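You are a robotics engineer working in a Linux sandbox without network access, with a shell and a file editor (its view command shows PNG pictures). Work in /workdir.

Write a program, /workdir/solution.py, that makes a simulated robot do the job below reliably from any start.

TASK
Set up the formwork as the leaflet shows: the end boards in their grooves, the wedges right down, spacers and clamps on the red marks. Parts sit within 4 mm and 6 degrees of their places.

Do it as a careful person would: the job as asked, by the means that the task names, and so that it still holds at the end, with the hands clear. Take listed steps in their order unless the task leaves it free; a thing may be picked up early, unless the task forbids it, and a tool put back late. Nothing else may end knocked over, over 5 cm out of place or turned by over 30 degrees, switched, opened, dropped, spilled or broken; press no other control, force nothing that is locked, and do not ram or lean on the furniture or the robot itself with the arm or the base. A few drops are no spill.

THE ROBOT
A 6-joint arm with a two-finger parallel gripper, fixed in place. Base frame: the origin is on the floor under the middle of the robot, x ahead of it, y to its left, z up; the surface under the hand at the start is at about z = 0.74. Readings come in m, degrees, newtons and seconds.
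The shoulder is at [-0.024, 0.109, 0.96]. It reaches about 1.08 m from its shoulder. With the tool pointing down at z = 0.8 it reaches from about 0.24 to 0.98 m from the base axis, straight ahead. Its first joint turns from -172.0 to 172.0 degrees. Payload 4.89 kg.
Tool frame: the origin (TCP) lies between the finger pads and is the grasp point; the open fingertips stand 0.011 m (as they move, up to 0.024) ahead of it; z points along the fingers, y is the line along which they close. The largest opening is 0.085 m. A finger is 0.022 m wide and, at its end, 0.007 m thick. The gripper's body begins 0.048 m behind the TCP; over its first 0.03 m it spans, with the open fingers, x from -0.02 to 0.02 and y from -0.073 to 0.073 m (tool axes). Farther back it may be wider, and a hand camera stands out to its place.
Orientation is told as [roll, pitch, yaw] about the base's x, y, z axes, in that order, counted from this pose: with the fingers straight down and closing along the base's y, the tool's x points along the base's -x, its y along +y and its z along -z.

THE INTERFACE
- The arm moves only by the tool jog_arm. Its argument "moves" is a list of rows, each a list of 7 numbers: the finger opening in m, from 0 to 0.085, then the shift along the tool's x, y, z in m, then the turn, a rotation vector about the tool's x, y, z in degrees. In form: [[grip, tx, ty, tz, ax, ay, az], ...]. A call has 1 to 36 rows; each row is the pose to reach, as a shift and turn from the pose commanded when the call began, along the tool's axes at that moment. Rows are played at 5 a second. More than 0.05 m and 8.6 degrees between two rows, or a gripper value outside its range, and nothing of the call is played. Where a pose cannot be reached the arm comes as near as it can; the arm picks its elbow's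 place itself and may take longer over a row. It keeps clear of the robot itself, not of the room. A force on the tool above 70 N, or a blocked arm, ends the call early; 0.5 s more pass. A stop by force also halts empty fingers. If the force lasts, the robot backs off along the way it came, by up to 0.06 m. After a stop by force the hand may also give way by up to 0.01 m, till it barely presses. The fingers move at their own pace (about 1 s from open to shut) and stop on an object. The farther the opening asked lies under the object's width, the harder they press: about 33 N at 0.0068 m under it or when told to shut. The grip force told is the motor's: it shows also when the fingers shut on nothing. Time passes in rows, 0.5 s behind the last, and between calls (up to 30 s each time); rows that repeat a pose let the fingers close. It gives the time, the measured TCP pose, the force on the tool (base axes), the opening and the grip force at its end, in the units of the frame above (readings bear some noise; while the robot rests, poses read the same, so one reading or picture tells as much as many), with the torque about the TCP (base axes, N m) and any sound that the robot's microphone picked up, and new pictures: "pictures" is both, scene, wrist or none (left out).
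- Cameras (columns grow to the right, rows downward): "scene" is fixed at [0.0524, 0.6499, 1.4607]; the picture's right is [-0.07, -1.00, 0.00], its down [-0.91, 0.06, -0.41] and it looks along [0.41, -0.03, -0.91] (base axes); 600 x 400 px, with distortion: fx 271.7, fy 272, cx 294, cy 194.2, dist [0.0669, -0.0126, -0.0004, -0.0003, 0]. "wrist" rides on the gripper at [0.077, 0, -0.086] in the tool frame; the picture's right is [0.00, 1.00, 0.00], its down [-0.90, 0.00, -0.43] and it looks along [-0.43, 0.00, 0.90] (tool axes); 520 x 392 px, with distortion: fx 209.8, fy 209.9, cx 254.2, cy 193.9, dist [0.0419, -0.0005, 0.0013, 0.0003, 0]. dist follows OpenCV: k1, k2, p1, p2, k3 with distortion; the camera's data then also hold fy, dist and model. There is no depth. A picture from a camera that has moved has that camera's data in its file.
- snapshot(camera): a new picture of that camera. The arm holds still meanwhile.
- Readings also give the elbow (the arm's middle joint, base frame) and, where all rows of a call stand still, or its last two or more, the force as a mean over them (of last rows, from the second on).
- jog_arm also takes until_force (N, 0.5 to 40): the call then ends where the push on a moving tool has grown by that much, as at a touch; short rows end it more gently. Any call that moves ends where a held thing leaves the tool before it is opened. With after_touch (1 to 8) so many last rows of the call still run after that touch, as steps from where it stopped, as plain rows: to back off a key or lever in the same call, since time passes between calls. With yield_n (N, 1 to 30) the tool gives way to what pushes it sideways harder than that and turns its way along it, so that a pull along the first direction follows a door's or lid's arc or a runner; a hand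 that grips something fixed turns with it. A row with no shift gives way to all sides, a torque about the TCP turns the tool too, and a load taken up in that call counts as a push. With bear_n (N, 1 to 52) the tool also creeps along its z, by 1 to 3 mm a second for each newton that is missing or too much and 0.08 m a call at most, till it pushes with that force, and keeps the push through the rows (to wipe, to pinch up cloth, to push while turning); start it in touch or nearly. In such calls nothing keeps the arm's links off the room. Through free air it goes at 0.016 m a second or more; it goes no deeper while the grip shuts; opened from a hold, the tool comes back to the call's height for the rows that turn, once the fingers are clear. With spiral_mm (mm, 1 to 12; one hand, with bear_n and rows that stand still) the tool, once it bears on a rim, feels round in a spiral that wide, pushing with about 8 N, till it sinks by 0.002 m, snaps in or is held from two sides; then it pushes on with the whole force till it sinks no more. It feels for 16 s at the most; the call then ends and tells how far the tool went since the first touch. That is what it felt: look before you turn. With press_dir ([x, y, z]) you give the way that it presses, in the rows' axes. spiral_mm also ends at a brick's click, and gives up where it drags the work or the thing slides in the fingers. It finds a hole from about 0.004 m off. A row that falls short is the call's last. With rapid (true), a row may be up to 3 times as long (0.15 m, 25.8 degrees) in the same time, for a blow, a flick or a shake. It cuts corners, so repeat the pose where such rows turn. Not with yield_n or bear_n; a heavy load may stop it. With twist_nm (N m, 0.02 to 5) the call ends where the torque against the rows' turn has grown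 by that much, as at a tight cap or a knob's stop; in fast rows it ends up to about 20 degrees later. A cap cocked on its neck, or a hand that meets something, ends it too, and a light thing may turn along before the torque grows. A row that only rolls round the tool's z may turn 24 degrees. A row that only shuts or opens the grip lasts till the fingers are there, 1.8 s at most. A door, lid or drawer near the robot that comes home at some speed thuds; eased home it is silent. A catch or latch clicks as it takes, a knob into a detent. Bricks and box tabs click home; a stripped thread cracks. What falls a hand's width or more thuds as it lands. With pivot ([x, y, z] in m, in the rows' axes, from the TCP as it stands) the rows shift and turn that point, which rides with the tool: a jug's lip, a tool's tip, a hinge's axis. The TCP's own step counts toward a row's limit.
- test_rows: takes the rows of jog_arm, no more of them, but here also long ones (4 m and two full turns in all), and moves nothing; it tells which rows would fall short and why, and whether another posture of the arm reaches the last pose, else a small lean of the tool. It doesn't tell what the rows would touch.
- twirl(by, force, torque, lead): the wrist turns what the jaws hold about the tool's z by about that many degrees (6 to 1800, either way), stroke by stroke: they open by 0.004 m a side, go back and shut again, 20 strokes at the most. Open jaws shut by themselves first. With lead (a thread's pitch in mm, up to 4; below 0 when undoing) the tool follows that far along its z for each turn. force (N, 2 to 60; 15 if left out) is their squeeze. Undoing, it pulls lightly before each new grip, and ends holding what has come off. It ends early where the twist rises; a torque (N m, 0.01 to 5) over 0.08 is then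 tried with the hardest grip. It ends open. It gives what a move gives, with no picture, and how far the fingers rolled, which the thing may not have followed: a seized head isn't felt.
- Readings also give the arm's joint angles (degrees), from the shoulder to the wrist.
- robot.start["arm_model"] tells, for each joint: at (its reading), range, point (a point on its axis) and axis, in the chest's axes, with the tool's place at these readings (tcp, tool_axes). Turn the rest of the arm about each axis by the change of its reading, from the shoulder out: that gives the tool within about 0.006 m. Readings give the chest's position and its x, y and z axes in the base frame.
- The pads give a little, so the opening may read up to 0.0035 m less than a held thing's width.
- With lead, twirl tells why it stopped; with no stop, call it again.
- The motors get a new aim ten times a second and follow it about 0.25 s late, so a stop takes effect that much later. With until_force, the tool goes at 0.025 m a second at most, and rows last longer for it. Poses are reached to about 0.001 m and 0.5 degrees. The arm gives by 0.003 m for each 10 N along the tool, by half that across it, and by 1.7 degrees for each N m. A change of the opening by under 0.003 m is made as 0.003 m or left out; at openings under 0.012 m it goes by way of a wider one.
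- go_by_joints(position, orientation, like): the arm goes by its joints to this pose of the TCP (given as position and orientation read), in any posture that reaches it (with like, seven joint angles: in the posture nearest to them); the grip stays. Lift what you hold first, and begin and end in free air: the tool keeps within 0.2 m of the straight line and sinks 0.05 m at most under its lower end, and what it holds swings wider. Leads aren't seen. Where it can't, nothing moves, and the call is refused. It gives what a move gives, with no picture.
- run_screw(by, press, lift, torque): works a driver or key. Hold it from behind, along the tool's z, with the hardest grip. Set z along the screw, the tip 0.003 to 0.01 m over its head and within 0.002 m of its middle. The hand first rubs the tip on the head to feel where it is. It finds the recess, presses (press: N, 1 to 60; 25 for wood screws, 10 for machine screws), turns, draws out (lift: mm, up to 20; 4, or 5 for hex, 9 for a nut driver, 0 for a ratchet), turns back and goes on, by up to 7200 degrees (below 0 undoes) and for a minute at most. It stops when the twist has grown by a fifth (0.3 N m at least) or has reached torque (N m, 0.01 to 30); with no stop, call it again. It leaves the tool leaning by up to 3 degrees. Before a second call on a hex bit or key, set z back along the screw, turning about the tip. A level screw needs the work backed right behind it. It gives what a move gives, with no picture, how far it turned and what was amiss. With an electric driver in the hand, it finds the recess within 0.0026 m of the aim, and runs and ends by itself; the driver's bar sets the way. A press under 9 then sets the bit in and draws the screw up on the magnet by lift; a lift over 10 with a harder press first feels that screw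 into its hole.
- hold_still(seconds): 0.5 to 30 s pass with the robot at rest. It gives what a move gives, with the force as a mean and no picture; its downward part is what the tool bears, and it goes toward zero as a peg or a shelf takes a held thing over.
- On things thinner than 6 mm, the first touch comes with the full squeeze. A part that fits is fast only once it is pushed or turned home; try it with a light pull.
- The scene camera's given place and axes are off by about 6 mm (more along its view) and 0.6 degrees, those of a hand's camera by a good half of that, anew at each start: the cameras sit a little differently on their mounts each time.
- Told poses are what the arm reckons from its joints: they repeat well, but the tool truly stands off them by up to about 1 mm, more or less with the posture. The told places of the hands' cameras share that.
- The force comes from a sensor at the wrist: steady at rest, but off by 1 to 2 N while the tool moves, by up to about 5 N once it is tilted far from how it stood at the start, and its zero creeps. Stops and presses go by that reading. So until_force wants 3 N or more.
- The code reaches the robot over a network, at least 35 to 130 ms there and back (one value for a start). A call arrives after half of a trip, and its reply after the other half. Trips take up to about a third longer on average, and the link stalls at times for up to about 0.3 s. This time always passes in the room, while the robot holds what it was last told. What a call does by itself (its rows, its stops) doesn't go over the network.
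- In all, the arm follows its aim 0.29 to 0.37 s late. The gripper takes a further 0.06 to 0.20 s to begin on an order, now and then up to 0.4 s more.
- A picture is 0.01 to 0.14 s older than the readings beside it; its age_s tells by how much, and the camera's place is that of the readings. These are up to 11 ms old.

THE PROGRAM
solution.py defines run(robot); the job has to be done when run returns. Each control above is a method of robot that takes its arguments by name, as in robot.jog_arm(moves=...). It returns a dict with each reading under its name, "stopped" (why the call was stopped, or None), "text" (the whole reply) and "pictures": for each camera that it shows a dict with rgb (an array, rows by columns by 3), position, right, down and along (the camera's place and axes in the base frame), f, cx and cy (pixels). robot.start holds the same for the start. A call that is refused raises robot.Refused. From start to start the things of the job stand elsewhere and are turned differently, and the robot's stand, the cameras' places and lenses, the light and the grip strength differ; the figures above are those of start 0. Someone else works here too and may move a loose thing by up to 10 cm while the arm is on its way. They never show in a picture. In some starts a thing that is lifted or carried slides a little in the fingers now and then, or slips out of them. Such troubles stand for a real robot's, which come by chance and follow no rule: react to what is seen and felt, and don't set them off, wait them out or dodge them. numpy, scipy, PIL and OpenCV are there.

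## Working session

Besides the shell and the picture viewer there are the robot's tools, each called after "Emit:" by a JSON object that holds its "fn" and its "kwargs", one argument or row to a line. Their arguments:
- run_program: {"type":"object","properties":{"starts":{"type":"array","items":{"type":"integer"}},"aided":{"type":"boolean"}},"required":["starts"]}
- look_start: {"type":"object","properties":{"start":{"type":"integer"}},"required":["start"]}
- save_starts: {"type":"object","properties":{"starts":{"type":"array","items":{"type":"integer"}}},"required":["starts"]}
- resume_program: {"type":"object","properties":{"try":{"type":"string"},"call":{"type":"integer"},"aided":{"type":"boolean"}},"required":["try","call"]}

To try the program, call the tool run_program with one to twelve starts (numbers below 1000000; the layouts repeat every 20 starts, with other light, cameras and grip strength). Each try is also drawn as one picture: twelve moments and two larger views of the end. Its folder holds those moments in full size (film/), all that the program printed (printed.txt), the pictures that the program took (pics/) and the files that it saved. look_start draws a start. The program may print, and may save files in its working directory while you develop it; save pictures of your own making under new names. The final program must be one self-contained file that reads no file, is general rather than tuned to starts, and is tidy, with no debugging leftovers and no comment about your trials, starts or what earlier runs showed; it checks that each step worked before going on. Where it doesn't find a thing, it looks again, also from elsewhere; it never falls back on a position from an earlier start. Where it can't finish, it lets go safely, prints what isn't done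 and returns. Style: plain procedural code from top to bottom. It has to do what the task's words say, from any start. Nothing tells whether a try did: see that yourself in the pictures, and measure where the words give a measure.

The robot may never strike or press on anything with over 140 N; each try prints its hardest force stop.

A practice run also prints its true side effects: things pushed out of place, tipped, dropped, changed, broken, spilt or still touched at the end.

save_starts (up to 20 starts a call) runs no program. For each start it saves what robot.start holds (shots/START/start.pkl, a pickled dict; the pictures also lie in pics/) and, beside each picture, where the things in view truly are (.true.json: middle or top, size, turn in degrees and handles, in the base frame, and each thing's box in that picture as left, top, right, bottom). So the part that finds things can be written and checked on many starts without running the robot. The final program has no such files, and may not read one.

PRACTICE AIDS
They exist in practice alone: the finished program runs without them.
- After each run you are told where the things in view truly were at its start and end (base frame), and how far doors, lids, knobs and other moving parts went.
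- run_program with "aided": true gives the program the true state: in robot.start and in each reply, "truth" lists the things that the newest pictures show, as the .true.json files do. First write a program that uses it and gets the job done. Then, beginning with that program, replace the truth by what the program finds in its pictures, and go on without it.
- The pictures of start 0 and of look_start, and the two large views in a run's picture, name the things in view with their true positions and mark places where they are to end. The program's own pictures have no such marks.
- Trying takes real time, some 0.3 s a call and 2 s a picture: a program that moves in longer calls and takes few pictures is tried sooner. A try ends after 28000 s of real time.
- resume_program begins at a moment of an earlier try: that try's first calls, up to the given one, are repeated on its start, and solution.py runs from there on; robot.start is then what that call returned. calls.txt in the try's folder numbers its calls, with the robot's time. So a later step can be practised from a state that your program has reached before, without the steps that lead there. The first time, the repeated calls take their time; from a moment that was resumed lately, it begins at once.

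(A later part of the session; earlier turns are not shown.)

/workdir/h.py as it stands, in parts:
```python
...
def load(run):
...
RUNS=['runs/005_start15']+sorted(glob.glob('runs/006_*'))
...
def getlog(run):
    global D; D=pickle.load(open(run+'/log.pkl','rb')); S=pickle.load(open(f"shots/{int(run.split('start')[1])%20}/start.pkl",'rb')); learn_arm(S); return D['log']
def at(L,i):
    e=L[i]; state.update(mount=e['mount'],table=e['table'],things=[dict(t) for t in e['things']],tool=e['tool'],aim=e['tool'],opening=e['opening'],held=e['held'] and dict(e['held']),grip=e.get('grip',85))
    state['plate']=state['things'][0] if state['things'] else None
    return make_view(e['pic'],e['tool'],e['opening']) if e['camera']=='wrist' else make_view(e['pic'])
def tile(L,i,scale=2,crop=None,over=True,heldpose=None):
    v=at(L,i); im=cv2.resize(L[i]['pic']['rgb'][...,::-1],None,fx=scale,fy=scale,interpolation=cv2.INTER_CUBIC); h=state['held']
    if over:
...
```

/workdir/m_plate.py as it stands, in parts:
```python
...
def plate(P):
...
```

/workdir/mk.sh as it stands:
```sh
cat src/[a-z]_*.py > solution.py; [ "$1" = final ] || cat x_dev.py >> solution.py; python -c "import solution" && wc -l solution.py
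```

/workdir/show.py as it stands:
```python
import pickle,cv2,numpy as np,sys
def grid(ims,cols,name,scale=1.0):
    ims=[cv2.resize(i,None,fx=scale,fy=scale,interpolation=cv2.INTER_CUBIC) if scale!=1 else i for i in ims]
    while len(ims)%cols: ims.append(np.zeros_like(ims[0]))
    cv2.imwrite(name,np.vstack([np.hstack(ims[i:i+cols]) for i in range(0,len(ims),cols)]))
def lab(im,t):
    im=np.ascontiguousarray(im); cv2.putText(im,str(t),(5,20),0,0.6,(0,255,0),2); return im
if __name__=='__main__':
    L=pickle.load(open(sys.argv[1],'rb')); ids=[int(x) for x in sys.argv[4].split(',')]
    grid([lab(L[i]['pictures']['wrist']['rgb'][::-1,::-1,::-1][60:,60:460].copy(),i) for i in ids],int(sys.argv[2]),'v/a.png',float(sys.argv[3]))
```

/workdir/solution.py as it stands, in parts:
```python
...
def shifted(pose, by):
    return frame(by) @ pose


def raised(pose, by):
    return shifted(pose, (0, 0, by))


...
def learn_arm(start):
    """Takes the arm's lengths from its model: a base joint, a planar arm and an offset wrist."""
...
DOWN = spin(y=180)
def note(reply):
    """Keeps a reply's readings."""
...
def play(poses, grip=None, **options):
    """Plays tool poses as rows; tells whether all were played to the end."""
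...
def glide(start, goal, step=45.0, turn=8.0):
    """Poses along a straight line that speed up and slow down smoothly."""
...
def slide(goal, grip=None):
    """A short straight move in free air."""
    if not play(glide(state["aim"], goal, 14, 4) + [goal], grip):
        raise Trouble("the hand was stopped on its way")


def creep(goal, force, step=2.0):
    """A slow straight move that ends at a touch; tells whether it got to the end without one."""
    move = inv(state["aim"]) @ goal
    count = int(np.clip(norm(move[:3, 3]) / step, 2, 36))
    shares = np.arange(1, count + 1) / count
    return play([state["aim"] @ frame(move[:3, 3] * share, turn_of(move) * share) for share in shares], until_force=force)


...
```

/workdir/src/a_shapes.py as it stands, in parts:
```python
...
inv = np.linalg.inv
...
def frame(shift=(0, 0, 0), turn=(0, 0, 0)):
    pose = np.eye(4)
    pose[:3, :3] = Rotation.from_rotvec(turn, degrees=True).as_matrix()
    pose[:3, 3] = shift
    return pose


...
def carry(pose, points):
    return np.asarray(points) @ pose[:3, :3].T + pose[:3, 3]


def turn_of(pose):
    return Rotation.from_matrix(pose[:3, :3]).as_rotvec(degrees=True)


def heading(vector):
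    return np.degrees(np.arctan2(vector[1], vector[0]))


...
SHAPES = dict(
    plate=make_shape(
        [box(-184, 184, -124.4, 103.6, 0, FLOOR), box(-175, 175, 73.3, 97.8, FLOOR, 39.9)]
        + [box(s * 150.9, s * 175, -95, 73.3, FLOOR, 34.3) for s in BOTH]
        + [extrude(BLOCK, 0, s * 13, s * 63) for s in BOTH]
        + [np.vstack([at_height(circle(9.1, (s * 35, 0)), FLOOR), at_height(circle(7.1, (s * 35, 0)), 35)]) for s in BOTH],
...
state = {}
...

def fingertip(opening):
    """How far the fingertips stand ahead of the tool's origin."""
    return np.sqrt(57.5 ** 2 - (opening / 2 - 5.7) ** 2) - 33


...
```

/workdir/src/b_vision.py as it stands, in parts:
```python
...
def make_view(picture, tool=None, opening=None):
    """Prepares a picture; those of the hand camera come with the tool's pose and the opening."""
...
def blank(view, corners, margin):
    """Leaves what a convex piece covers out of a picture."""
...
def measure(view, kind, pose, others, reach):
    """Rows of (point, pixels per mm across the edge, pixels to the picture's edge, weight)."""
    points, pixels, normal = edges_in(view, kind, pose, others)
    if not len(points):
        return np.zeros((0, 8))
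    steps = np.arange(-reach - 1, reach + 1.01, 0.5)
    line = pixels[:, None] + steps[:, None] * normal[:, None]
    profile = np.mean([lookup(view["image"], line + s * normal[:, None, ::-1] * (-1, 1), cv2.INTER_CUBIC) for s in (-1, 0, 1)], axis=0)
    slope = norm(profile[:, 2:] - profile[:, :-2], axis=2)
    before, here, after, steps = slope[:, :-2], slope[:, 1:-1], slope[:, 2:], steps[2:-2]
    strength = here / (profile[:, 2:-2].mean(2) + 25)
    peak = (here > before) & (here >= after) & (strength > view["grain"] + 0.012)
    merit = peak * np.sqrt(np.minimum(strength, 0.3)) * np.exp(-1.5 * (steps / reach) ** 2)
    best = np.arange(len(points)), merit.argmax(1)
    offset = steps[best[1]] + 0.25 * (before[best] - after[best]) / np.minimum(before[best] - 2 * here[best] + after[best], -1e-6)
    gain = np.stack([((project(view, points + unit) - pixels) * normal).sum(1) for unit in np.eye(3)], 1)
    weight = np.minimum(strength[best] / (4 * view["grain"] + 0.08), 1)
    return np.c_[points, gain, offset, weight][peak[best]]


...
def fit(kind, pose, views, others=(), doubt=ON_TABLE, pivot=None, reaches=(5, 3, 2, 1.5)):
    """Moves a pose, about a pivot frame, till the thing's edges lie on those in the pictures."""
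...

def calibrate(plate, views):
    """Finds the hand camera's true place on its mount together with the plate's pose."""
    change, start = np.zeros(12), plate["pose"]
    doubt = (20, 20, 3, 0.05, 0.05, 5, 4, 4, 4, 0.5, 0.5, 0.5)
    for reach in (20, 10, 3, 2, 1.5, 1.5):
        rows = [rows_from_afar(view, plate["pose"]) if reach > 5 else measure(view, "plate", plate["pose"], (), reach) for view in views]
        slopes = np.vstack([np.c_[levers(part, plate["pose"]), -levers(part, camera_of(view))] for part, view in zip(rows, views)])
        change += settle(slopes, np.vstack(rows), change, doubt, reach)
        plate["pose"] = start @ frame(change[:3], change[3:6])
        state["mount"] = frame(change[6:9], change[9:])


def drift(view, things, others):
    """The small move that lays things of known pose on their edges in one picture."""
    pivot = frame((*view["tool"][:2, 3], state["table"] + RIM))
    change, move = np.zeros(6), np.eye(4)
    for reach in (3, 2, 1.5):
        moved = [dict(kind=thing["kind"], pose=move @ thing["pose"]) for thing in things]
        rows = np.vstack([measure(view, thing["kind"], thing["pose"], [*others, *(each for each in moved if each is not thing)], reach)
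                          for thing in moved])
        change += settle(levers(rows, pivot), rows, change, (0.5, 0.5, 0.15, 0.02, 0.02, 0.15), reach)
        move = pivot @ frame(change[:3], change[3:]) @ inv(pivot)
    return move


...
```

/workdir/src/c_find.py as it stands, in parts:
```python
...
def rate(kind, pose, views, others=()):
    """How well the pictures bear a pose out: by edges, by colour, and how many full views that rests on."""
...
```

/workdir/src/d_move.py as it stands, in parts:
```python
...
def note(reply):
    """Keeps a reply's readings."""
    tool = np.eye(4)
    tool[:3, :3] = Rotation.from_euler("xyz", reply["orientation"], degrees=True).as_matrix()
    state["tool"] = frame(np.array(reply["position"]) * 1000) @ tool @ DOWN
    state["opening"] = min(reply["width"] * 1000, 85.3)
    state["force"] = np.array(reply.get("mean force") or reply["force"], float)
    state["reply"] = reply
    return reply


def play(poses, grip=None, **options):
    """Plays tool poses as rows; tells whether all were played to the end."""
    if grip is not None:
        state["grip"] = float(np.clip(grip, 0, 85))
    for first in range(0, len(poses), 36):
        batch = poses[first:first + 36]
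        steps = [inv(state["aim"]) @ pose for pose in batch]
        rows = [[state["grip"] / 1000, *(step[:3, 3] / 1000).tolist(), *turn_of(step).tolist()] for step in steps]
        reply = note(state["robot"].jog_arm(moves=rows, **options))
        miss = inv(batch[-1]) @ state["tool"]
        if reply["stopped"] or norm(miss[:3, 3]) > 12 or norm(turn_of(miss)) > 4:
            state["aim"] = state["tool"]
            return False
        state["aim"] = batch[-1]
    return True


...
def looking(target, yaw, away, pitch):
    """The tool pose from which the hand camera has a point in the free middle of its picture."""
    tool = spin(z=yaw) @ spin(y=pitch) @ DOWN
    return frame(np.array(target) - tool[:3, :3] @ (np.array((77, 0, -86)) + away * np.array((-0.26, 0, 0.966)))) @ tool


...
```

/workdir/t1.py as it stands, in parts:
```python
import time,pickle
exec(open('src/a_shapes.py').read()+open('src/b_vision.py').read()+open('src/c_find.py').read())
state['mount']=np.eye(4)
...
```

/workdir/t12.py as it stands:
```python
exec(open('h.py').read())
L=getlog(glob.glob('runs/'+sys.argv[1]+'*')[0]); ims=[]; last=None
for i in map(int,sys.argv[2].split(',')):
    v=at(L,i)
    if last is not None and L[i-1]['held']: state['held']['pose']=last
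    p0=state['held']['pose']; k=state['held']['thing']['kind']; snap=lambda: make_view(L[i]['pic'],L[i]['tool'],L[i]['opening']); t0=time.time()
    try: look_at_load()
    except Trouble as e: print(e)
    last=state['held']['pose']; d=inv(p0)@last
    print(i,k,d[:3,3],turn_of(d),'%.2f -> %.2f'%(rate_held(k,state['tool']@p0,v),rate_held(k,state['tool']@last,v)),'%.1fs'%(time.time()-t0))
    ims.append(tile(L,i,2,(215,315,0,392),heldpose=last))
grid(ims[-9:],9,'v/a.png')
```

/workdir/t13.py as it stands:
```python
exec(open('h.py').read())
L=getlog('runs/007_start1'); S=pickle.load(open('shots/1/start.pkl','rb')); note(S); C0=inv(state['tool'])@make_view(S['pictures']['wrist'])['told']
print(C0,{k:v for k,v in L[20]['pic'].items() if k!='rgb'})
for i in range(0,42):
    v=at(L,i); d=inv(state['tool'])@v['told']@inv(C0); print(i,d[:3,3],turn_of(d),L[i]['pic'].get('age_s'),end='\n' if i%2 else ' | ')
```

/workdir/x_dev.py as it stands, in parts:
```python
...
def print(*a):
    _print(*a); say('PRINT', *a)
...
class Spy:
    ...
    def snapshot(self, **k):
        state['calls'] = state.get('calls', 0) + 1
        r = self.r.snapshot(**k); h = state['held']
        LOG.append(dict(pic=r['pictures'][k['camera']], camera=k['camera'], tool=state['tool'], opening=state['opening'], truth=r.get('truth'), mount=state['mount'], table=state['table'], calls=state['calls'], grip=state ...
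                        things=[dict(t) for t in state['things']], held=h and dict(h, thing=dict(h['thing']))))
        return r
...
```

```bash
cd /workdir && python t13.py; ls runs/007_start1; head -60 runs/007_start1/calls.txt | cut -c1-200
```

```text
[[ -0.    -0.9   -0.43  77.7 ]
 [  1.    -0.    -0.    -0.26]
 [  0.    -0.43   0.9  -86.1 ]
 [  0.     0.     0.     1.  ]] {'position': array([ 0.68, -0.01,  0.95]), 'right': array([1.  , 0.01, 0.  ]), 'down': array([ 0.01, -0.91,  0.42]), 'along': array([ 0.  , -0.42, -0.91]), 'f': 209.8, 'cx': 254.2, 'cy': 193.9, 'fy': 209.9, 'dist': array([ 0.04, -0.  ,  0.  ,  0.  ,  0.  ]), 'model': 'radial', 'age_s': 0.101}
0 [-0.42  0.02  0.21] [-0.04  0.   -0.03] 0.1 | 1 [-0.23  0.08 -0.19] [-0.04 -0.04  0.02] 0.114
2 [-0.27  0.34 -0.01] [ 0.    0.03 -0.03] 0.132 | 3 [-1.31  0.54  0.29] [-0.04  0.07 -0.08] 0.108
4 [-1.3   0.14 -0.07] [-0.05  0.   -0.01] 0.128 | 5 [-0.49 -0.11  0.47] [ 0.03 -0.02 -0.08] 0.127
6 [-0.18  0.18  0.33] [ 0.04 -0.03 -0.07] 0.111 | 7 [-0.36  0.66  0.46] [ 0.02  0.02 -0.02] 0.105
8 [-0.58  0.36  0.27] [ 0.   -0.02  0.01] 0.132 | 9 [-0.21  0.21  0.22] [ 0.   -0.03  0.  ] 0.127
10 [-0.43 -0.03  0.28] [-0.05 -0.02 -0.08] 0.132 | 11 [-0.67 -0.17  0.09] [-0.06  0.02 -0.  ] 0.103
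12 [-0.69 -0.36  0.2 ] [-0.03 -0.03 -0.01] 0.12 | 13 [-0.53  0.03  0.4 ] [-0.07 -0.09 -0.01] 0.103
14 [-0.49 -0.1   0.18] [-0.08 -0.04 -0.03] 0.117 | 15 [-0.65 -0.24  0.06] [ 0.01 -0.07 -0.05] 0.111
16 [-0.36  0.26  0.07] [-0.02 -0.02 -0.02] 0.115 | 17 [-1.31 -0.44  0.08] [-0.12  0.06 -0.07] 0.111
18 [-1.16 -0.41  0.24] [-0.1   0.06  0.  ] 0.107 | 19 [-0.87 -0.33  0.3 ] [-0.05  0.05 -0.06] 0.119
20 [-1.12 -0.22  0.3 ] [-0.06  0.05 -0.  ] 0.101 | 21 [-1.38 -0.4   0.16] [-0.07  0.   -0.  ] 0.103
22 [-0.98 -0.38  0.17] [-0.09  0.    0.01] 0.108 | 23 [-1.56 -0.45  0.26] [-0.09 -0.05 -0.01] 0.11
24 [-1.01 -0.32  0.01] [-0.04  0.03 -0.02] 0.115 | 25 [-0.43  0.13  0.53] [-0.05  0.04 -0.07] 0.107
26 [-0.45  0.33  0.28] [-0.04 -0.   -0.  ] 0.124 | 27 [-0.28  0.08  0.07] [-0.09  0.   -0.03] 0.105
28 [-1.13 -0.27 -0.06] [-0.12 -0.02 -0.01] 0.119 | 29 [-1.26 -0.05  0.21] [-0.04  0.06 -0.01] 0.115
30 [-0.43  0.08  0.16] [-0.04 -0.03 -0.08] 0.115 | 31 [-0.66 -0.13  0.32] [-0.05 -0.03  0.01] 0.108
32 [-1.18 -0.34  0.41] [-0.14  0.06 -0.01] 0.105 | 33 [-0.19 -0.09 -0.19] [0.04 0.01 0.01] 0.104
34 [-0.28 -0.16  0.16] [ 0.01 -0.01 -0.04] 0.103 | 35 [-0.22 -0.01  0.15] [-0.04  0.01 -0.07] 0.111
36 [-0.17  0.3   0.21] [ 0.   -0.04 -0.07] 0.12 | 37 [-0.19  0.29  0.06] [ 0.05 -0.04 -0.05] 0.103
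38 [-0.46  0.26  0.28] [ 0.02  0.02 -0.02] 0.125 | 39 [0.08 0.15 0.09] [-0.01 -0.03 -0.04] 0.12
40 [-0.37 -0.06 -0.15] [-0.01 -0.03 -0.  ] 0.106 | 41 [-0.2   0.07 -0.09] [-0.03 -0.01  0.02] 0.101
calls.txt
film
film.png
log.pkl
pics
printed.txt
solution.py
trace.txt
1 6.4 s jog_arm
2 6.5 s snapshot
3 9.2 s jog_arm
4 9.3 s snapshot
5 14.8 s jog_arm
6 14.9 s snapshot
7 19.4 s jog_arm
8 19.5 s snapshot
9 27.4 s jog_arm
10 31.1 s jog_arm
11 31.1 s snapshot
12 40.0 s jog_arm
13 40.0 s snapshot
14 45.3 s jog_arm
15 45.4 s snapshot
16 48.3 s jog_arm
17 48.4 s snapshot
18 51.1 s jog_arm
19 51.1 s snapshot
20 55.1 s jog_arm
21 55.1 s snapshot
22 58.7 s jog_arm
23 58.7 s snapshot
24 61.5 s jog_arm
25 61.5 s snapshot
26 64.1 s jog_arm
27 64.1 s snapshot
28 66.7 s jog_arm
29 66.7 s snapshot
30 69.5 s jog_arm
31 69.5 s snapshot
32 72.0 s jog_arm
33 72.1 s snapshot
34 109.0 s jog_arm
35 109.0 s snapshot
36 110.7 s jog_arm
37 113.3 s jog_arm
38 116.2 s jog_arm
39 117.9 s jog_arm
40 119.8 s jog_arm
41 125.1 s jog_arm
42 125.2 s snapshot
43 127.0 s jog_arm
44 127.0 s snapshot
45 128.2 s jog_arm
46 131.6 s jog_arm
47 133.2 s jog_arm
48 133.3 s snapshot
49 134.7 s jog_arm
50 134.8 s snapshot
51 136.0 s jog_arm
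52 139.1 s jog_arm
53 140.8 s jog_arm
54 140.8 s snapshot
55 142.2 s jog_arm
56 142.3 s snapshot
57 143.5 s jog_arm
58 146.6 s jog_arm
59 148.3 s jog_arm
60 148.3 s snapshot
```

```bash
cd /workdir && cat runs/007_start1/trace.txt | cut -c1-220 | head -70; ls runs; cat runs/007_start1/pics/*20*.json | head -40
```

```text
[40 c13 p6] search 2s 
      leaflet [-126.   326.4    0. ] [-0.   0.   6.2] lacking []
[72 c33 p16] search 36s lacking []
[72 c33 p16] === fill ('side', 1)
[72 c33 p16] take [-318.3   20.8   -0. ] [ -0.   -0.1 -87.4] cost 0.4 grasp [ 0.  -0.  72.3] slant 0 36.8 
[120 c40 p17]   taken 20.8 38.9 [ 0.4 -0.4 -3. ]
[125 c42 p18]   inhand [-0.5  0.3 -0.1][-0.2 -0.5  0.1]
[127 c44 p19]   inhand [ 0.3  0.  -0.4][ 0.  -0.1 -0.1]
[128 c45 p19]   lined [-0.1 -0.   0.1][ 0. -0. -0.] goal [-0.  62.6 21. ] [  0.   0. 180.]
[132 c46 p19]   lower False [-0.6  1.   9.2][ 0.1  0.6 -0.3] [-0.1  0.  -2.2]
[133 c48 p20]   inhand [-0.3 -0.1 -0.1][ 0.   0.8 -0. ]
[135 c50 p21]   inhand [-0.3 -0.1  0.1][ 0.   0.  -0.1]
[136 c51 p21]   lined [-0.  -0.1  0.1][ 0.  -0.  -0.1] goal [-0.  62.6 21. ] [  0.   0. 180.]
[139 c52 p21]   lower False [-0.2  0.6 11.2][-0.1 -0.2  0.3] [ 0.1  0.  -2.3]
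[141 c54 p22]   inhand [-0.6  0.1  0.6][-0.1  0.3  0. ]
[142 c56 p23]   inhand [ 0.2 -0.   0.1][ 0.   0.2 -0. ]
[144 c57 p23]   lined [-0.8  0.8  0. ][-0.  -0.  -0.1] goal [-0.  62.6 21. ] [  0.   0. 180.]
[147 c58 p23]   lower False [-0.4  1.7 11.1][0.1 0.3 0.2] [ 0.5  0.2 -2.8]
[148 c60 p24]   inhand [-1.1  0.  -0.6][-0.   0.7 -0. ]
[150 c62 p25]   inhand [ 0.3 -0.1  0.8][ 0.   0.3 -0. ]
[151 c63 p25]   lined [ 0.8 -0.7  0.1][ 0.  -0.  -0.1] goal [-0.  62.6 21. ] [  0.   0. 180.]
[155 c64 p25]   lower True [-0.2  0.3 -0. ][-0.3 -0.5 -0.2] [-0.1 -0.2 -2.4]
[166 c70 p27]   inspect side ('side', 1) [ 0.3 -0.2  0.1][-0.1  0.   0. ]
[166 c70 p27] === fill ('side', -1)
[166 c70 p27] take [-226.   -21.1    0.2] [ 0.  -0.  78.8] cost 0.4 grasp [-0.   0.  72.3] slant 0 36.8 
[179 c77 p28]   taken 20.8 38.3 [ 0.4 -0.2 -2.4]
[184 c79 p29]   inhand [-0.3 -0.1 -1. ][ 0.   0.3 -0.1]
[186 c81 p30]   inhand [ 0.3  0.  -1.1][-0.  -0.4  0.1]
[187 c82 p30]   lined [-0.   0.2 -0. ][ 0. -0. -0.] goal [  0.  -64.6  21. ] [0. 0. 0.]
[192 c83 p30]   lower True [-0.7  0.7 -0.7][-0.2  0.1  0.3] [ 0.5 -0.7 -2.1]
[202 c89 p32]   inspect side ('side', -1) [-0.3 -2.   0.1][-0.   0.   0.1]
[202 c89 p32] === fill ('end', 1)
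[202 c89 p32] take [244.9 -69.   -0. ] [-0.  -0.   2.8] cost 0.4 grasp [-0.   0.  72.5] slant 0 30.8 
[218 c96 p33]   taken 14.9 38.7 [ 0.6 -0.2 -1.5]
[224 c98 p34]   inhand [-5.1 -0.3 -5.2][-0.3  6.1  0.1]
[225 c100 p35]   inhand [-3.5 -0.3 -1.6][-0.   2.6 -0. ]
[226 c102 p36]   inhand [3.2 0.  2.9][-0.2 -2.8  0.2]
[228 c104 p37]   inhand [-3.   0.2 -0.6][-0.   2.  -0.1]
[229 c105 p37]   lined [-0.1  0.1 -0.2][-0.  0. -0.] goal [124.6  -0.9  21. ] [ 0.  0. 90.]
[240 c107 p37]   lower False [ 0.3  0.5 11. ][ 0.1  0.  -0.2] [ 1.4 -0.3  0.8]
[242 c109 p38]   inhand [-4.9  0.6 -8.6][0.4 4.4 0.2]
[244 c111 p39]   inhand [-2.5  0.8 -9.1][0.4 3.7 0.2]
[245 c113 p40]   inhand [-5.8  1.4  1.2][1.1 3.5 0.4]
[247 c115 p41]   inhand [-5.5  2.1 -0.9][1.5 4.5 1. ]
[248 c117 p42]   inhand [-4.7  0.5 -4.6][ 0.5  5.  -0.3]
[248 c117 p42] PRINT end board: the part does not keep still in the fingers
[258 c121 p43]   inhand [ -8.7  -0.7 -10.4][-0.2 10.1  0.1]
[265 c123 p44]   inhand [-2.6 -0.1 -5.9][-0.2  4.8  0.1]
[266 c125 p45]   inhand [ 2.9 -0.2  2.8][-0.2 -1.4  0.1]
[268 c126 p45]   lined [ 0. -0.  0.][0. 0. 0.] goal [ 400. -320.   -0.] [-0.  0. 45.]
[271 c127 p45]   lower True [ 0.6 -1.1 -3.2][-0.3 -0.2  0.2] [ 0.7  1.7 -1.4]
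[274 c129 p45] === fill ('end', 1)
[274 c129 p45] take [ 400. -320.   -0.] [-0.  0. 45.] cost 0.3 grasp [-0.   0.  72.5] slant 0 30.8 
[277 c131 p46]   review end LOST [ 400. -320.   -0.] [-0.  0. 45.]
[277 c131 p46] PRINT end board: things are not where they were
[277 c131 p46] === fill ('end', 1)
[290 c137 p49] search 1s lacking ['end']
[326 c157 p59] search 3s 
      end [243.   59.8   0. ] [ -0.   -0.  174.1] lacking []
[326 c157 p59] take [243.   59.8   0. ] [ -0.   -0.  174.1] cost 0.5 grasp [-0.   0.  72.5] slant 0 30.8 
[345 c164 p60]   taken 14.9 38.8 [ 0.7 -0.5 -1.4]
[345 c164 p60] PRINT end board: there is no clear way for the hand
[353 c167 p60] PRINT Stopped: the hand was stopped on its way
[353 c167 p60] PRINT Not done: end board, end board, wedge, wedge, spacer, spacer, bar, bar, pipe, pipe, clamp, clamp
[353 c167 p60] END ('side', 1) [ 0.3 -0.2  0.2][-0.2  0.1  0. ]
[353 c167 p60] END ('side', -1) [-0.3 -2.   0.1][-0.   0.   0.1]
[353 c167 p60] cpu 57
002_start1
003_start4
004_start1
005_start15
006_start0
006_start12
006_start16
006_start3
006_start7
006_start9
007_start1
{"position": [0.7175, 0.2007, 1.1088], "right": [-0.2662, 0.9639, -0.0011], "down": [0.929, 0.2569, 0.2663], "along": [0.2571, 0.0699, -0.9638], "f": 209.8, "cx": 254.2, "cy": 193.9, "fy": 209.9, "dist": [0.0419, -0.0005, 0.0013, 0.0003, 0], "model": "radial", "age_s": 0.111}{"position": [0.5398, -0.2151, 1.0289], "right": [0.0078, 1.0, 0.0006], "down": [0.9025, -0.0073, 0.4306], "along": [0.4306, -0.0028, -0.9025], "f": 209.8, "cx": 254.2, "cy": 193.9, "fy": 209.9, "dist": [0.0419, -0.0005, 0.0013, 0.0003, 0], "model": "radial", "age_s": 0.104}
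```

```bash
cd /workdir && cat > t14.py <<'EOF'
exec(open('h.py').read())
for run in ['runs/007_start1']+RUNS[:4]:
    L=getlog(run); n=int(run.split('start')[1])%20
    S=pickle.load(open(f'shots/{n}/start.pkl','rb'))
    state.update(mount=np.eye(4),table=740.,things=[],grip=85.)
    V=[make_view(e['pic'],e['tool'],e['opening']) for e in L[:33]]
    Cs=[inv(v['tool'])@v['told'] for v in V]
    C0=frame(np.mean([c[:3,3] for c in Cs],0)); C0[:3,:3]=Rotation.from_matrix([c[:3,:3] for c in Cs]).mean().as_matrix()
    P=D['plate']['pose'] if isinstance(D['plate'],dict) else D['plate']
    print(run,C0[:3,3])
    res={}
    for mode in 'told','tool':
        W=[dict(v) for v in V]
        if mode=='tool':
            for v in W: v['told']=v['tool']@C0
        state['mount']=np.eye(4); plate=dict(kind='plate',pose=P); calibrate(plate,W[:5]); 
        print(' ',mode,'mount',state['mount'][:3,3],turn_of(state['mount']),'plate',plate['pose'][:3,3],'%.3f'%rate('plate',plate['pose'],W[:5])[0])
        out=[]
        for i,v in enumerate(W):
            oth=[t for t in L[i].get('things',[]) if t['pose'] is not None and t['kind'] not in('plate','wall')]
            if L[i].get('held'):
                h=L[i]['held']
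                for piece in SHAPES[h['thing']['kind']]['pieces']: blank(v,carry(v['tool']@h['pose'],piece),4)
            if rate('plate',plate['pose'],[v],oth)[2]<0.45: out.append(None); continue
            p=fit('plate',plate['pose'],[v],oth,(3,3,0.1,0.02,0.02,0.2),reaches=(3,2,1.5))
            out.append((inv(plate['pose'])@p)[:2,3])
        res[mode]=out
    for i in range(len(V)):
        if res['told'][i] is not None and res['tool'][i] is not None: print('   ',i,res['told'][i],res['tool'][i], 'yaw %.0f'%heading(-V[i]['tool'][:3,0]), (V[i]['told'][:3,3]-(V[i]['tool']@C0)[:3,3]))
EOF
python t14.py 2>&1 | grep -v Warn
```

```text
runs/007_start1 [ 76.96  -0.41 -85.9 ]
  told mount [ 1.83 -0.17  0.53] [-0.36 -0.42 -0.2 ] plate [619.54 -89.94 739.92] 0.884
  tool mount [ 2.2   0.27 -0.07] [-0.34 -0.47 -0.09] plate [619.85 -89.72 740.43] 0.884
    0 [-0.14 -0.06] [0.01 0.09] yaw -20 [-0.27  0.17  0.05]
    1 [-0.18 -0.05] [-0.04  0.  ] yaw -19 [-0.54  0.39  0.18]
    2 [0.24 0.19] [ 0.01 -0.01] yaw 70 [-0.58 -0.29  0.16]
    3 [-0.03  0.  ] [0.08 0.01] yaw 130 [-0.81  0.16 -0.17]
    4 [ 0.31 -0.08] [-0.05 -0.11] yaw -110 [ 0.01 -0.53  0.38]
    5 [0.43 0.13] [-0.61  0.02] yaw -6 [-0.33  0.01 -0.25]
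    8 [0.52 0.1 ] [ 0.79 -0.56] yaw 24 [-0.4   0.4  -0.06]
    9 [-0.15 -0.48] [ 0.38 -0.34] yaw -13 [-0.48  0.48  0.04]
    10 [-0.14 -0.5 ] [0.64 0.48] yaw -41 [-0.31  0.18 -0.05]
    13 [ 0.07 -0.22] [-0.09  0.08] yaw -32 [-0.32  0.26 -0.26]
    17 [-0.02 -0.06] [-0.35  0.01] yaw -90 [-0.57 -0.66  0.2 ]
    25 [-0.08 -0.15] [0.03 0.26] yaw -0 [-0.3   0.11 -0.22]
    26 [0.04 0.15] [0.4  0.16] yaw -0 [-0.3   0.41 -0.02]
    27 [-0.15 -0.23] [ 0.26 -0.53] yaw -11 [-0.44  0.14  0.14]
    30 [0.04 0.06] [0.12 0.31] yaw -0 [-0.35  0.06  0.08]
    31 [ 0.33 -0.05] [ 0.25 -0.29] yaw -0 [-0.15 -0.04 -0.12]
runs/005_start15 [ 76.87  -0.45 -85.95]
  told mount [ 0.95  3.08 -1.83] [ 0.29  0.2  -0.14] plate [619.73  59.18 739.29] 0.849
  tool mount [ 2.03  2.97 -2.22] [ 0.28  0.1  -0.02] plate [619.72  60.34 739.51] 0.849
    0 [0.19 0.01] [ 0.17 -0.06] yaw -6 [-0.01 -0.37  0.02]
    1 [-0.08 -0.09] [-0.11 -0.01] yaw -6 [-0.35 -0.2   0.28]
    2 [-0.22  0.05] [-0.1   0.12] yaw 84 [-0.69 -0.9  -0.25]
    3 [0.06 0.01] [ 0.07 -0.11] yaw 144 [-0.33 -1.35 -0.11]
    4 [0.   0.04] [-0.06  0.02] yaw -96 [ 0.42 -0.75  0.08]
    5 [1.13 0.43] [0.7  0.16] yaw 5 [ 0.09 -0.06  0.12]
    8 [-0.49  1.76] [0.55 0.81] yaw 40 [-0.13 -0.27 -0.1 ]
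    9 [-1.16 -1.84] [-0.54 -1.  ] yaw -32 [ 0.05 -0.09  0.01]
    12 [ 0.16 -2.12] [-0.12 -1.62] yaw -22 [ 0.09 -0.53  0.01]
runs/006_start0 [ 76.74   0.36 -85.9 ]
  told mount [-0.85 -1.37 -4.62] [0.42 0.01 0.05] plate [430.87 587.44 739.58] 0.861
  tool mount [-1.2  -1.46 -4.96] [ 0.41 -0.04  0.11] plate [431.1  586.71 739.91] 0.860
    0 [-0.01  0.07] [-0.11  0.07] yaw 41 [-0.01  0.14  0.18]
    1 [-0.07 -0.02] [-0.07 -0.04] yaw 41 [-0.17  0.04 -0.37]
    2 [0.05 0.02] [ 0.18 -0.01] yaw 131 [ 0.01  0.66 -0.09]
    3 [0.04 0.05] [-0.02  0.11] yaw -169 [-0.61  1.13  0.16]
    4 [ 0.08 -0.1 ] [ 0.15 -0.12] yaw -49 [-0.71  0.28  0.16]
    5 [-0.32  0.27] [-0.49  0.39] yaw 54 [-0.01  0.1  -0.28]
    8 [-0.15 -0.42] [ 0.26 -0.81] yaw 83 [-0.1   0.56 -0.11]
    9 [-0.54  0.12] [-0.19  0.42] yaw 28 [-0.34  0.38 -0.02]
    12 [-0.63  0.2 ] [-0.08  0.61] yaw 33 [-0.16  0.07 -0.12]
runs/006_start12 [ 76.39  -0.19 -85.87]
  told mount [2.52 3.82 6.71] [-0.19  0.16  0.07] plate [502.3  516.67 739.  ] 0.855
  tool mount [2.35 3.23 6.04] [-0.17  0.31  0.01] plate [500.85 516.26 739.26] 0.855
    0 [-0.03  0.14] [-0.05 -0.01] yaw 33 [0.31 0.38 0.08]
    1 [-0.06 -0.06] [0.08 0.07] yaw 34 [ 0.32  0.05 -0.04]
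    2 [0.   0.01] [ 0.2  -0.06] yaw 123 [ 0.78 -0.25 -0.03]
    3 [0.16 0.09] [-0.05  0.01] yaw -177 [ 1.36  0.02 -0.03]
    4 [-0.04 -0.14] [-0.1  -0.06] yaw -57 [0.71 1.11 0.27]
    8 [ 1.79 -2.01] [ 1.05 -1.57] yaw 77 [ 0.49 -0.14 -0.01]
    9 [1.26 2.27] [0.45 1.83] yaw 18 [ 0.25  0.35 -0.03]
    12 [0.2  2.26] [-0.5   1.86] yaw 25 [0.5  0.42 0.07]
runs/006_start16 [ 76.6    0.46 -85.86]
  told mount [-1.46  2.13  4.06] [ 0.11 -0.3   0.05] plate [619.7  111.4  739.49] 0.872
  tool mount [-1.91  1.31  4.61] [ 0.06 -0.31 -0.  ] plate [619.65 110.57 738.69] 0.871
    0 [ 0.01 -0.  ] [ 0.13 -0.01] yaw -2 [0.05 0.47 0.05]
    1 [-0.    0.02] [-0.07  0.03] yaw -2 [ 0.14 -0.04  0.06]
    2 [ 0.11 -0.07] [-0.05  0.1 ] yaw 88 [ 0.74  0.11 -0.13]
    3 [-0.04  0.04] [ 0.13 -0.12] yaw 148 [ 1.24  1.   -0.04]
    4 [-0.03 -0.01] [-0.16 -0.02] yaw -92 [0.02 0.95 0.17]
    5 [0.53 0.44] [ 0.91 -0.01] yaw 8 [ 0.25  0.47 -0.16]
    8 [-0.46  0.98] [-0.89  1.09] yaw 42 [ 0.7  -0.1   0.15]
    9 [-0.42 -1.06] [-1.   -1.57] yaw -26 [ 0.15  0.11 -0.23]
    12 [-0.21 -0.92] [-0.17 -1.23] yaw -18 [-0.2   0.17  0.04]
```

```bash
cd /workdir && cat > t15.py <<'EOF'
exec(open('h.py').read())
for run in ['runs/007_start1']+RUNS:
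    L=getlog(run); A=[];b=[];Rs=[]
    for e in L:
        p=e['pic']; T=e['tool']; A.append(np.c_[T[:3,:3],np.eye(3)]); b.append(np.array(p['position'])*1000-T[:3,3]); Rs.append(T[:3,:3].T@np.c_[p['right'],p['down'],p['along']])
    A=np.vstack(A);b=np.hstack(b); x=np.linalg.lstsq(A,b,rcond=None)[0]; r=(b-A@x).reshape(-1,3)
    R=Rotation.from_matrix(Rs); print(run,x,'res',r.std(0),R.mean().as_euler('ZYX',degrees=True),(R.mean().inv()*R).as_rotvec(degrees=True).std(0))
EOF
python t15.py
```

```text
runs/007_start1 [ 76.77  -0.05 -86.17  -0.64  -0.22  -0.24] res [0.15 0.19 0.13] [ 90.01   0.01 -25.52] [0.04 0.04 0.04]
runs/005_start15 [ 76.89   0.08 -86.35  -0.06  -0.81  -0.41] res [0.13 0.13 0.15] [ 89.93  -0.05 -25.49] [0.04 0.04 0.03]
runs/006_start0 [ 76.81  -0.1  -86.21  -0.41   0.55  -0.32] res [0.1  0.15 0.15] [ 90.05   0.01 -25.52] [0.04 0.04 0.03]
runs/006_start12 [ 76.94   0.05 -86.34   0.88   0.3   -0.45] res [0.12 0.11 0.16] [ 90.1   -0.07 -25.59] [0.09 0.05 0.06]
runs/006_start16 [ 76.95   0.02 -86.01   0.53   0.67  -0.17] res [0.17 0.22 0.13] [ 89.95   0.03 -25.45] [0.05 0.04 0.02]
runs/006_start3 [ 76.68  -0.12 -85.89   0.29  -0.42   0.02] res [0.1  0.12 0.21] [ 90.04  -0.05 -25.48] [0.03 0.05 0.04]
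runs/006_start7 [ 76.8    0.05 -86.33   0.92  -0.07  -0.47] res [0.21 0.14 0.14] [ 90.05  -0.03 -25.45] [0.04 0.04 0.04]
runs/006_start9 [ 76.85  -0.09 -85.86   0.85  -0.32  -0.09] res [0.13 0.21 0.13] [ 89.97  -0.06 -25.54] [0.07 0.05 0.04]
```

```bash
cd /workdir && cat > x_track.py <<'EOF'
import time
np.set_printoptions(precision=2, suppress=True, linewidth=200)
def err(T):
    return f"{state['tool'][:3,3]-T[:3,3]} {turn_of(state['tool']@inv(T))}"
def run(robot):
    state.update(robot=robot, mount=np.eye(4), table=740.0, things=[], held=None, grip=85.0)
    learn_arm(robot.start); note(robot.start); state["aim"] = state["tool"]
    out=[]
    T=frame((600,60,930),(0,0,10))@DOWN
    t0=time.time()
    play(glide(state['aim'],raised(T,30))+[raised(T,30)]); slide(T); out.append('arrive '+err(T))
    play([T]*5); out.append('hold '+err(T))
    for d,r in (((5,0,0),(0,0,0)),((-5,0,0),(0,0,0)),((0,5,0),(0,0,0)),((0,-5,0),(0,0,0)),((0,0,-8),(0,0,0)),((0,0,8),(0,0,0)),((0,0,0),(0,0,2)),((0,0,0),(0,0,-2)),((0,0,0),(2,0,0)),((0,0,0),(-2,0,0)),((0,0,0),(0,2,0)),((0,0,0),(0,-2,0)),((3,3,8),(1,1,1)),((-3,-3,8),(-1,-1,-1)),((3,3,8),(1,1,1))):
        A=frame(T[:3,3]+d,r)@frame(-T[:3,3])@T
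        play([A,A,A,T,T]); out.append(f'from {d} {r} '+err(T))
    for k in range(4):
        play([T@inv(state['tool'])@state['aim']]*2); out.append('correct '+err(T))
    state['aim']=state['tool']
    for k in range(4):
        T=raised(T,-10); creep(T,4); out.append('creep '+err(T))
    for k in range(2):
        T=raised(T,-6); state['aim']=state['tool']; creep(T,4); out.append('creep reset '+err(T))
    for k in range(3):
        T=shifted(T,(0.8,-0.8,-6)); state['aim']=state['tool']; slide(T); out.append('slide reset '+err(T))
    out.append(f'wall {time.time()-t0:.0f} clock {state["reply"]["clock"]}')
    open('trace.txt','w').write('\n'.join(out)+'\n')
EOF
cat src/[a-z]_*.py x_track.py > solution.py
```

```text
(no output)
```

Emit:
{"fn": "run_program", "kwargs": {
  "starts": [1]
}}

```text
start 1: the program ran to its end; ended at 48 s after 31 calls; force stops 0; side effects: none; picture: runs/008_start1/film.png
truly, at the start (base frame, m): side board middle [0.599, 0.136, 0.775], turned 169.0 degrees; end board middle [0.551, -0.335, 0.775], turned 3.0 degrees; oak wedge middle [0.747, -0.252, 0.782], turned 30.0 degrees; bar spacer middle [0.367, -0.351, 0.753], turned -39.0 degrees; reinforcing bar middle [0.54, 0.362, 0.757], turned -75.0 degrees; duct pipe middle [0.811, -0.287, 0.775], turned 147.0 degrees; form clamp middle [0.63, -0.473, 0.761], turned -83.0 degrees; side board middle [0.641, 0.229, 0.775], turned 3.0 degrees; end board middle [0.68, -0.333, 0.775], turned -6.0 degrees; oak wedge middle [0.788, -0.431, 0.788], turned -95.0 degrees; bar spacer middle [0.491, -0.296, 0.753], turned -66.0 degrees; reinforcing bar middle [0.55, 0.322, 0.757], turned -75.0 degrees; duct pipe middle [0.422, -0.509, 0.775], turned -42.0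 degrees; form clamp middle [0.663, -0.569, 0.761], turned -86.0 degrees; wedge stand middle [0.791, -0.397, 0.758], turned -95.0 degrees
truly, at the end (base frame, m): side board middle [0.599, 0.136, 0.775], turned 169.0 degrees; end board middle [0.551, -0.335, 0.775], turned 3.0 degrees; oak wedge middle [0.747, -0.252, 0.782], turned 30.0 degrees; bar spacer middle [0.367, -0.351, 0.753], turned -39.0 degrees; reinforcing bar middle [0.54, 0.362, 0.757], turned -75.0 degrees; duct pipe middle [0.811, -0.287, 0.775], turned 147.0 degrees; form clamp middle [0.63, -0.473, 0.761], turned -83.0 degrees; side board middle [0.641, 0.229, 0.775], turned 3.0 degrees; end board middle [0.68, -0.333, 0.775], turned -6.0 degrees; oak wedge middle [0.788, -0.431, 0.788], turned -95.0 degrees; bar spacer middle [0.491, -0.296, 0.753], turned -66.0 degrees; reinforcing bar middle [0.55, 0.322, 0.757], turned -75.0 degrees; duct pipe middle [0.422, -0.509, 0.775], turned -42.0 degrees; form clamp middle [0.663, -0.569, 0.761], turned -86.0 degrees; bar rack middle [0.545, 0.342, 0.75], turned -75.0 degrees; leaflet middle [0.944, 0.038, 0.873], turned -84.0 degrees
```

```bash
cd /workdir; cat runs/008*/trace.txt
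```

```text
arrive [0.4 0.2 0.2] [ 0.18  0.13 -0.3 ]
hold [0.4 0.2 0.3] [ 0.18  0.13 -0.3 ]
from (5, 0, 0) (0, 0, 0) [0.3 0.2 0.4] [ 0.18  0.13 -0.3 ]
from (-5, 0, 0) (0, 0, 0) [0.1 0.1 0.2] [ 0.16  0.23 -0.3 ]
from (0, 5, 0) (0, 0, 0) [-0.1  0.1  0.4] [ 0.18  0.13 -0.3 ]
from (0, -5, 0) (0, 0, 0) [-0.1  0.2  0.4] [ 0.18  0.13 -0.3 ]
from (0, 0, -8) (0, 0, 0) [-0.4  0.1 -0.4] [ 0.18  0.13 -0.3 ]
from (0, 0, 8) (0, 0, 0) [-0.3  0.1 -0.2] [ 0.16  0.23 -0.3 ]
from (0, 0, 0) (0, 0, 2) [-0.2  0.1 -0.1] [ 0.18  0.13 -0.2 ]
from (0, 0, 0) (0, 0, -2) [-0.2  0.1 -0.2] [ 0.18  0.13 -0.  ]
from (0, 0, 0) (2, 0, 0) [-0.2  0.2 -0.1] [ 0.18  0.13 -0.  ]
from (0, 0, 0) (-2, 0, 0) [ 0.  -0.5 -0.2] [-0.13  0.18  0.  ]
from (0, 0, 0) (0, 2, 0) [ 0.  -0.5 -0.2] [-0.13  0.18  0.  ]
from (0, 0, 0) (0, -2, 0) [0.5 0.  0.1] [-0.1  -0.02 -0.  ]
from (3, 3, 8) (1, 1, 1) [-0.5  0.3  0.2] [-0.2  -0.03 -0.1 ]
from (-3, -3, 8) (-1, -1, -1) [-0.1  0.3  0.2] [-0.1  -0.02 -0.1 ]
from (3, 3, 8) (1, 1, 1) [ 0.   0.5 -0.3] [-0.2  -0.03 -0.1 ]
correct [-0.3 -1.1 -0.1] [ 0.26  0.25 -0.1 ]
correct [-0.2  0.4  0. ] [-0.2  -0.03 -0.1 ]
correct [ 0.7 -0.3  1. ] [-0.18 -0.13  0.4 ]
correct [-0.2  0.6 -0.4] [ 0.26  0.25 -0.1 ]
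creep [ 0.6 -0.4  0.4] [ 0.18 -0.48 -0.1 ]
creep [ 0.3 -0.4  0.1] [ 0.18 -0.48 -0.1 ]
creep [ 0.  -0.4 -0.1] [ 0.18 -0.48 -0.1 ]
creep [ 0.3 -0.5  0.1] [ 0.18 -0.48 -0.1 ]
creep reset [-0.2  0.  -0.2] [-0.2  -0.03 -0.1 ]
creep reset [-0.1  0.   0. ] [0.26 0.25 0.4 ]
slide reset [-0.1  0.  -0.1] [-0.1  -0.02 -0.1 ]
slide reset [-0.3 -0.1  0.3] [-0.1  -0.02 -0.1 ]
slide reset [ 0.6  0.7 -0.5] [-0.08 -0.12 -0.1 ]
wall 46 clock 47.6
```

```bash
cd /workdir && python - <<'EOF'
import re
def sub(f,a,b,n=1):
    s=open(f).read(); assert s.count(a)>=1,(f,a); open(f,'w').write(s.replace(a,b) if n==0 else s.replace(a,b,n))
sub('src/b_vision.py','np.sqrt(np.minimum(strength, 0.3))','np.sqrt(strength.clip(0, 0.3))')
sub('src/b_vision.py','''def drift(view''','''def reading_bias(views):
    """The constant shift between the tool's readings and the frame in which the camera's places are told."""
    slopes = np.vstack([np.c_[view["tool"][:3, :3], np.eye(3)] for view in views] + [np.diag([0.03] * 3 + [0.15] * 3)])
    seen = [view["told"][:3, 3] - view["tool"][:3, 3] for view in views] + [0.03 * CAMERA, np.zeros(3)]
    return np.linalg.lstsq(slopes, np.concatenate(seen), rcond=None)[0][3:]


def drift(view''')
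sub('src/a_shapes.py','''def fingertip(opening):''','''CAMERA = np.array([77.0, 0, -86])


def fingertip(opening):''')
sub('src/d_move.py','frame(np.array(reply["position"]) * 1000) @ tool @ DOWN','frame(np.array(reply["position"]) * 1000 + state["bias"]) @ tool @ DOWN')
sub('src/d_move.py','(np.array((77, 0, -86)) + away','(CAMERA + away')
sub('src/d_move.py','''        state["aim"] = batch[-1]
''','''        state["aim"] = batch[-1] @ frame(0.4 * miss[:3, 3], 0.3 * turn_of(miss))
''')
sub('src/d_move.py','"""Plays tool poses as rows; tells whether all were played to the end."""','"""Plays tool poses as rows; tells whether all were played. The reckoned aim is drawn toward the readings."""')
sub('src/g_task.py','''    calibrate(plate, views)
''','''    state["bias"] = reading_bias(views)
    calibrate(plate, views)
''')
sub('src/g_task.py','mount=np.eye(4), table','mount=np.eye(4), bias=np.zeros(3), table')
sub('h.py','''def at(L,i):
    e=L[i];''','''def at(L,i):
    e=L[i]
    if 'bias' not in e:
        b=reading_bias([make_view(x['pic'],x['tool'],x['opening']) for x in L[:5]]); print('bias',b)
        for x in L: x['tool']=shifted(x['tool'],b); x['bias']=b
    state['bias']=e['bias'];''')
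sub('x_dev.py',"mount=state['mount'],","mount=state['mount'], bias=state['bias'],")
EOF
python t12.py 007 33,34,35,36,37 && python t12.py 007 17,18,19,20,21,22,23,24 && python t12.py 007 28,29 && python t12.py 007 33,34,35,36,37,38,39,40,41
```

```text
Traceback (most recent call last):
  File "/workdir/t12.py", line 4, in <module>
    v=at(L,i)
  File "<string>", line 43, in at
  File "src/b_vision.py", line 20, in make_view
    blank(view, carry(tool, piece), 5)
    ~~~~~^^^^^^^^^^^^^^^^^^^^^^^^^^^^^
  File "src/b_vision.py", line 45, in blank
    pixels = project(view, corners)
  File "src/b_vision.py", line 33, in project
    local = carry(inv(camera_of(view)), points)
                      ~~~~~~~~~^^^^^^
  File "src/b_vision.py", line 28, in camera_of
    return view["told"] if view["tool"] is None else view["told"] @ state["mount"]
                                                                    ~~~~~^^^^^^^^^
KeyError: 'mount'
```

```bash
cd /workdir && sed -i "s/    if 'bias' not in e:/    state['mount']=e['mount']\n    if 'bias' not in e:/" h.py && python t12.py 007 17,18,19,20,21,22,23,24 && python t12.py 007 28,29 && python t12.py 007 33,34,35,36,37,38,39,40,41
```

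```text
bias [-0.42 -0.14 -0.73]
17 side [-0.44  0.04  0.2 ] [-0.04 -0.38  0.08] 0.57 -> 0.89 0.5s
18 side [0.22 0.   0.09] [ 0.   -0.13 -0.09] 0.88 -> 0.88 0.5s
19 side [ 0.09 -0.03 -0.16] [ 0.06  0.32 -0.  ] 0.79 -> 0.88 0.5s
20 side [-0.36 -0.03 -0.08] [ 0.06  0.14 -0.1 ] 0.83 -> 0.88 0.5s
21 side [-0.31  0.08 -0.03] [-0.07  0.07  0.02] 0.84 -> 0.89 0.5s
22 side [0.35 0.   0.01] [ 0.01  0.04 -0.06] 0.80 -> 0.87 0.5s
23 side [-0.88  0.01 -0.26] [-0.    0.42  0.02] 0.70 -> 0.88 0.5s
24 side [ 0.47 -0.05 -0.03] [ 0.06  0.14 -0.03] 0.68 -> 0.87 0.5s
bias [-0.42 -0.14 -0.73]
28 side [-0.12  0.12 -0.  ] [-0.14  0.02 -0.07] 0.86 -> 0.88 0.4s
29 side [ 0.16  0.07 -0.03] [-0.08 -0.02 -0.01] 0.86 -> 0.87 0.4s
bias [-0.42 -0.14 -0.73]
33 end [ 1.62 -0.04  0.27] [ 0.02 -0.27 -0.11] 0.45 -> 0.72 0.3s
34 end [ 0.32 -0.01  0.34] [ 0.01 -0.17  0.04] 0.76 -> 0.82 0.3s
35 end [-0.05  0.05  0.26] [-0.08 -0.02  0.04] 0.79 -> 0.80 0.3s
36 end [-0.11  0.12  0.14] [-0.15 -0.01 -0.02] 0.82 -> 0.83 0.3s
37 end [14.59  0.03  2.76] [  0.18 -15.94  -0.24] 0.28 -> 0.82 0.3s
38 end [ 0.22  0.01 -0.05] [ 0.08  0.02 -0.11] 0.84 -> 0.80 0.3s
39 end [-0.37 -0.05  0.09] [ 0.02 -0.02  0.04] 0.69 -> 0.77 0.3s
40 end [ 0.39 -0.06 -0.09] [ 0.11  0.03 -0.04] 0.78 -> 0.81 0.3s
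41 end [-0.1   0.03  0.03] [ 0.01  0.   -0.06] 0.79 -> 0.81 0.3s
```

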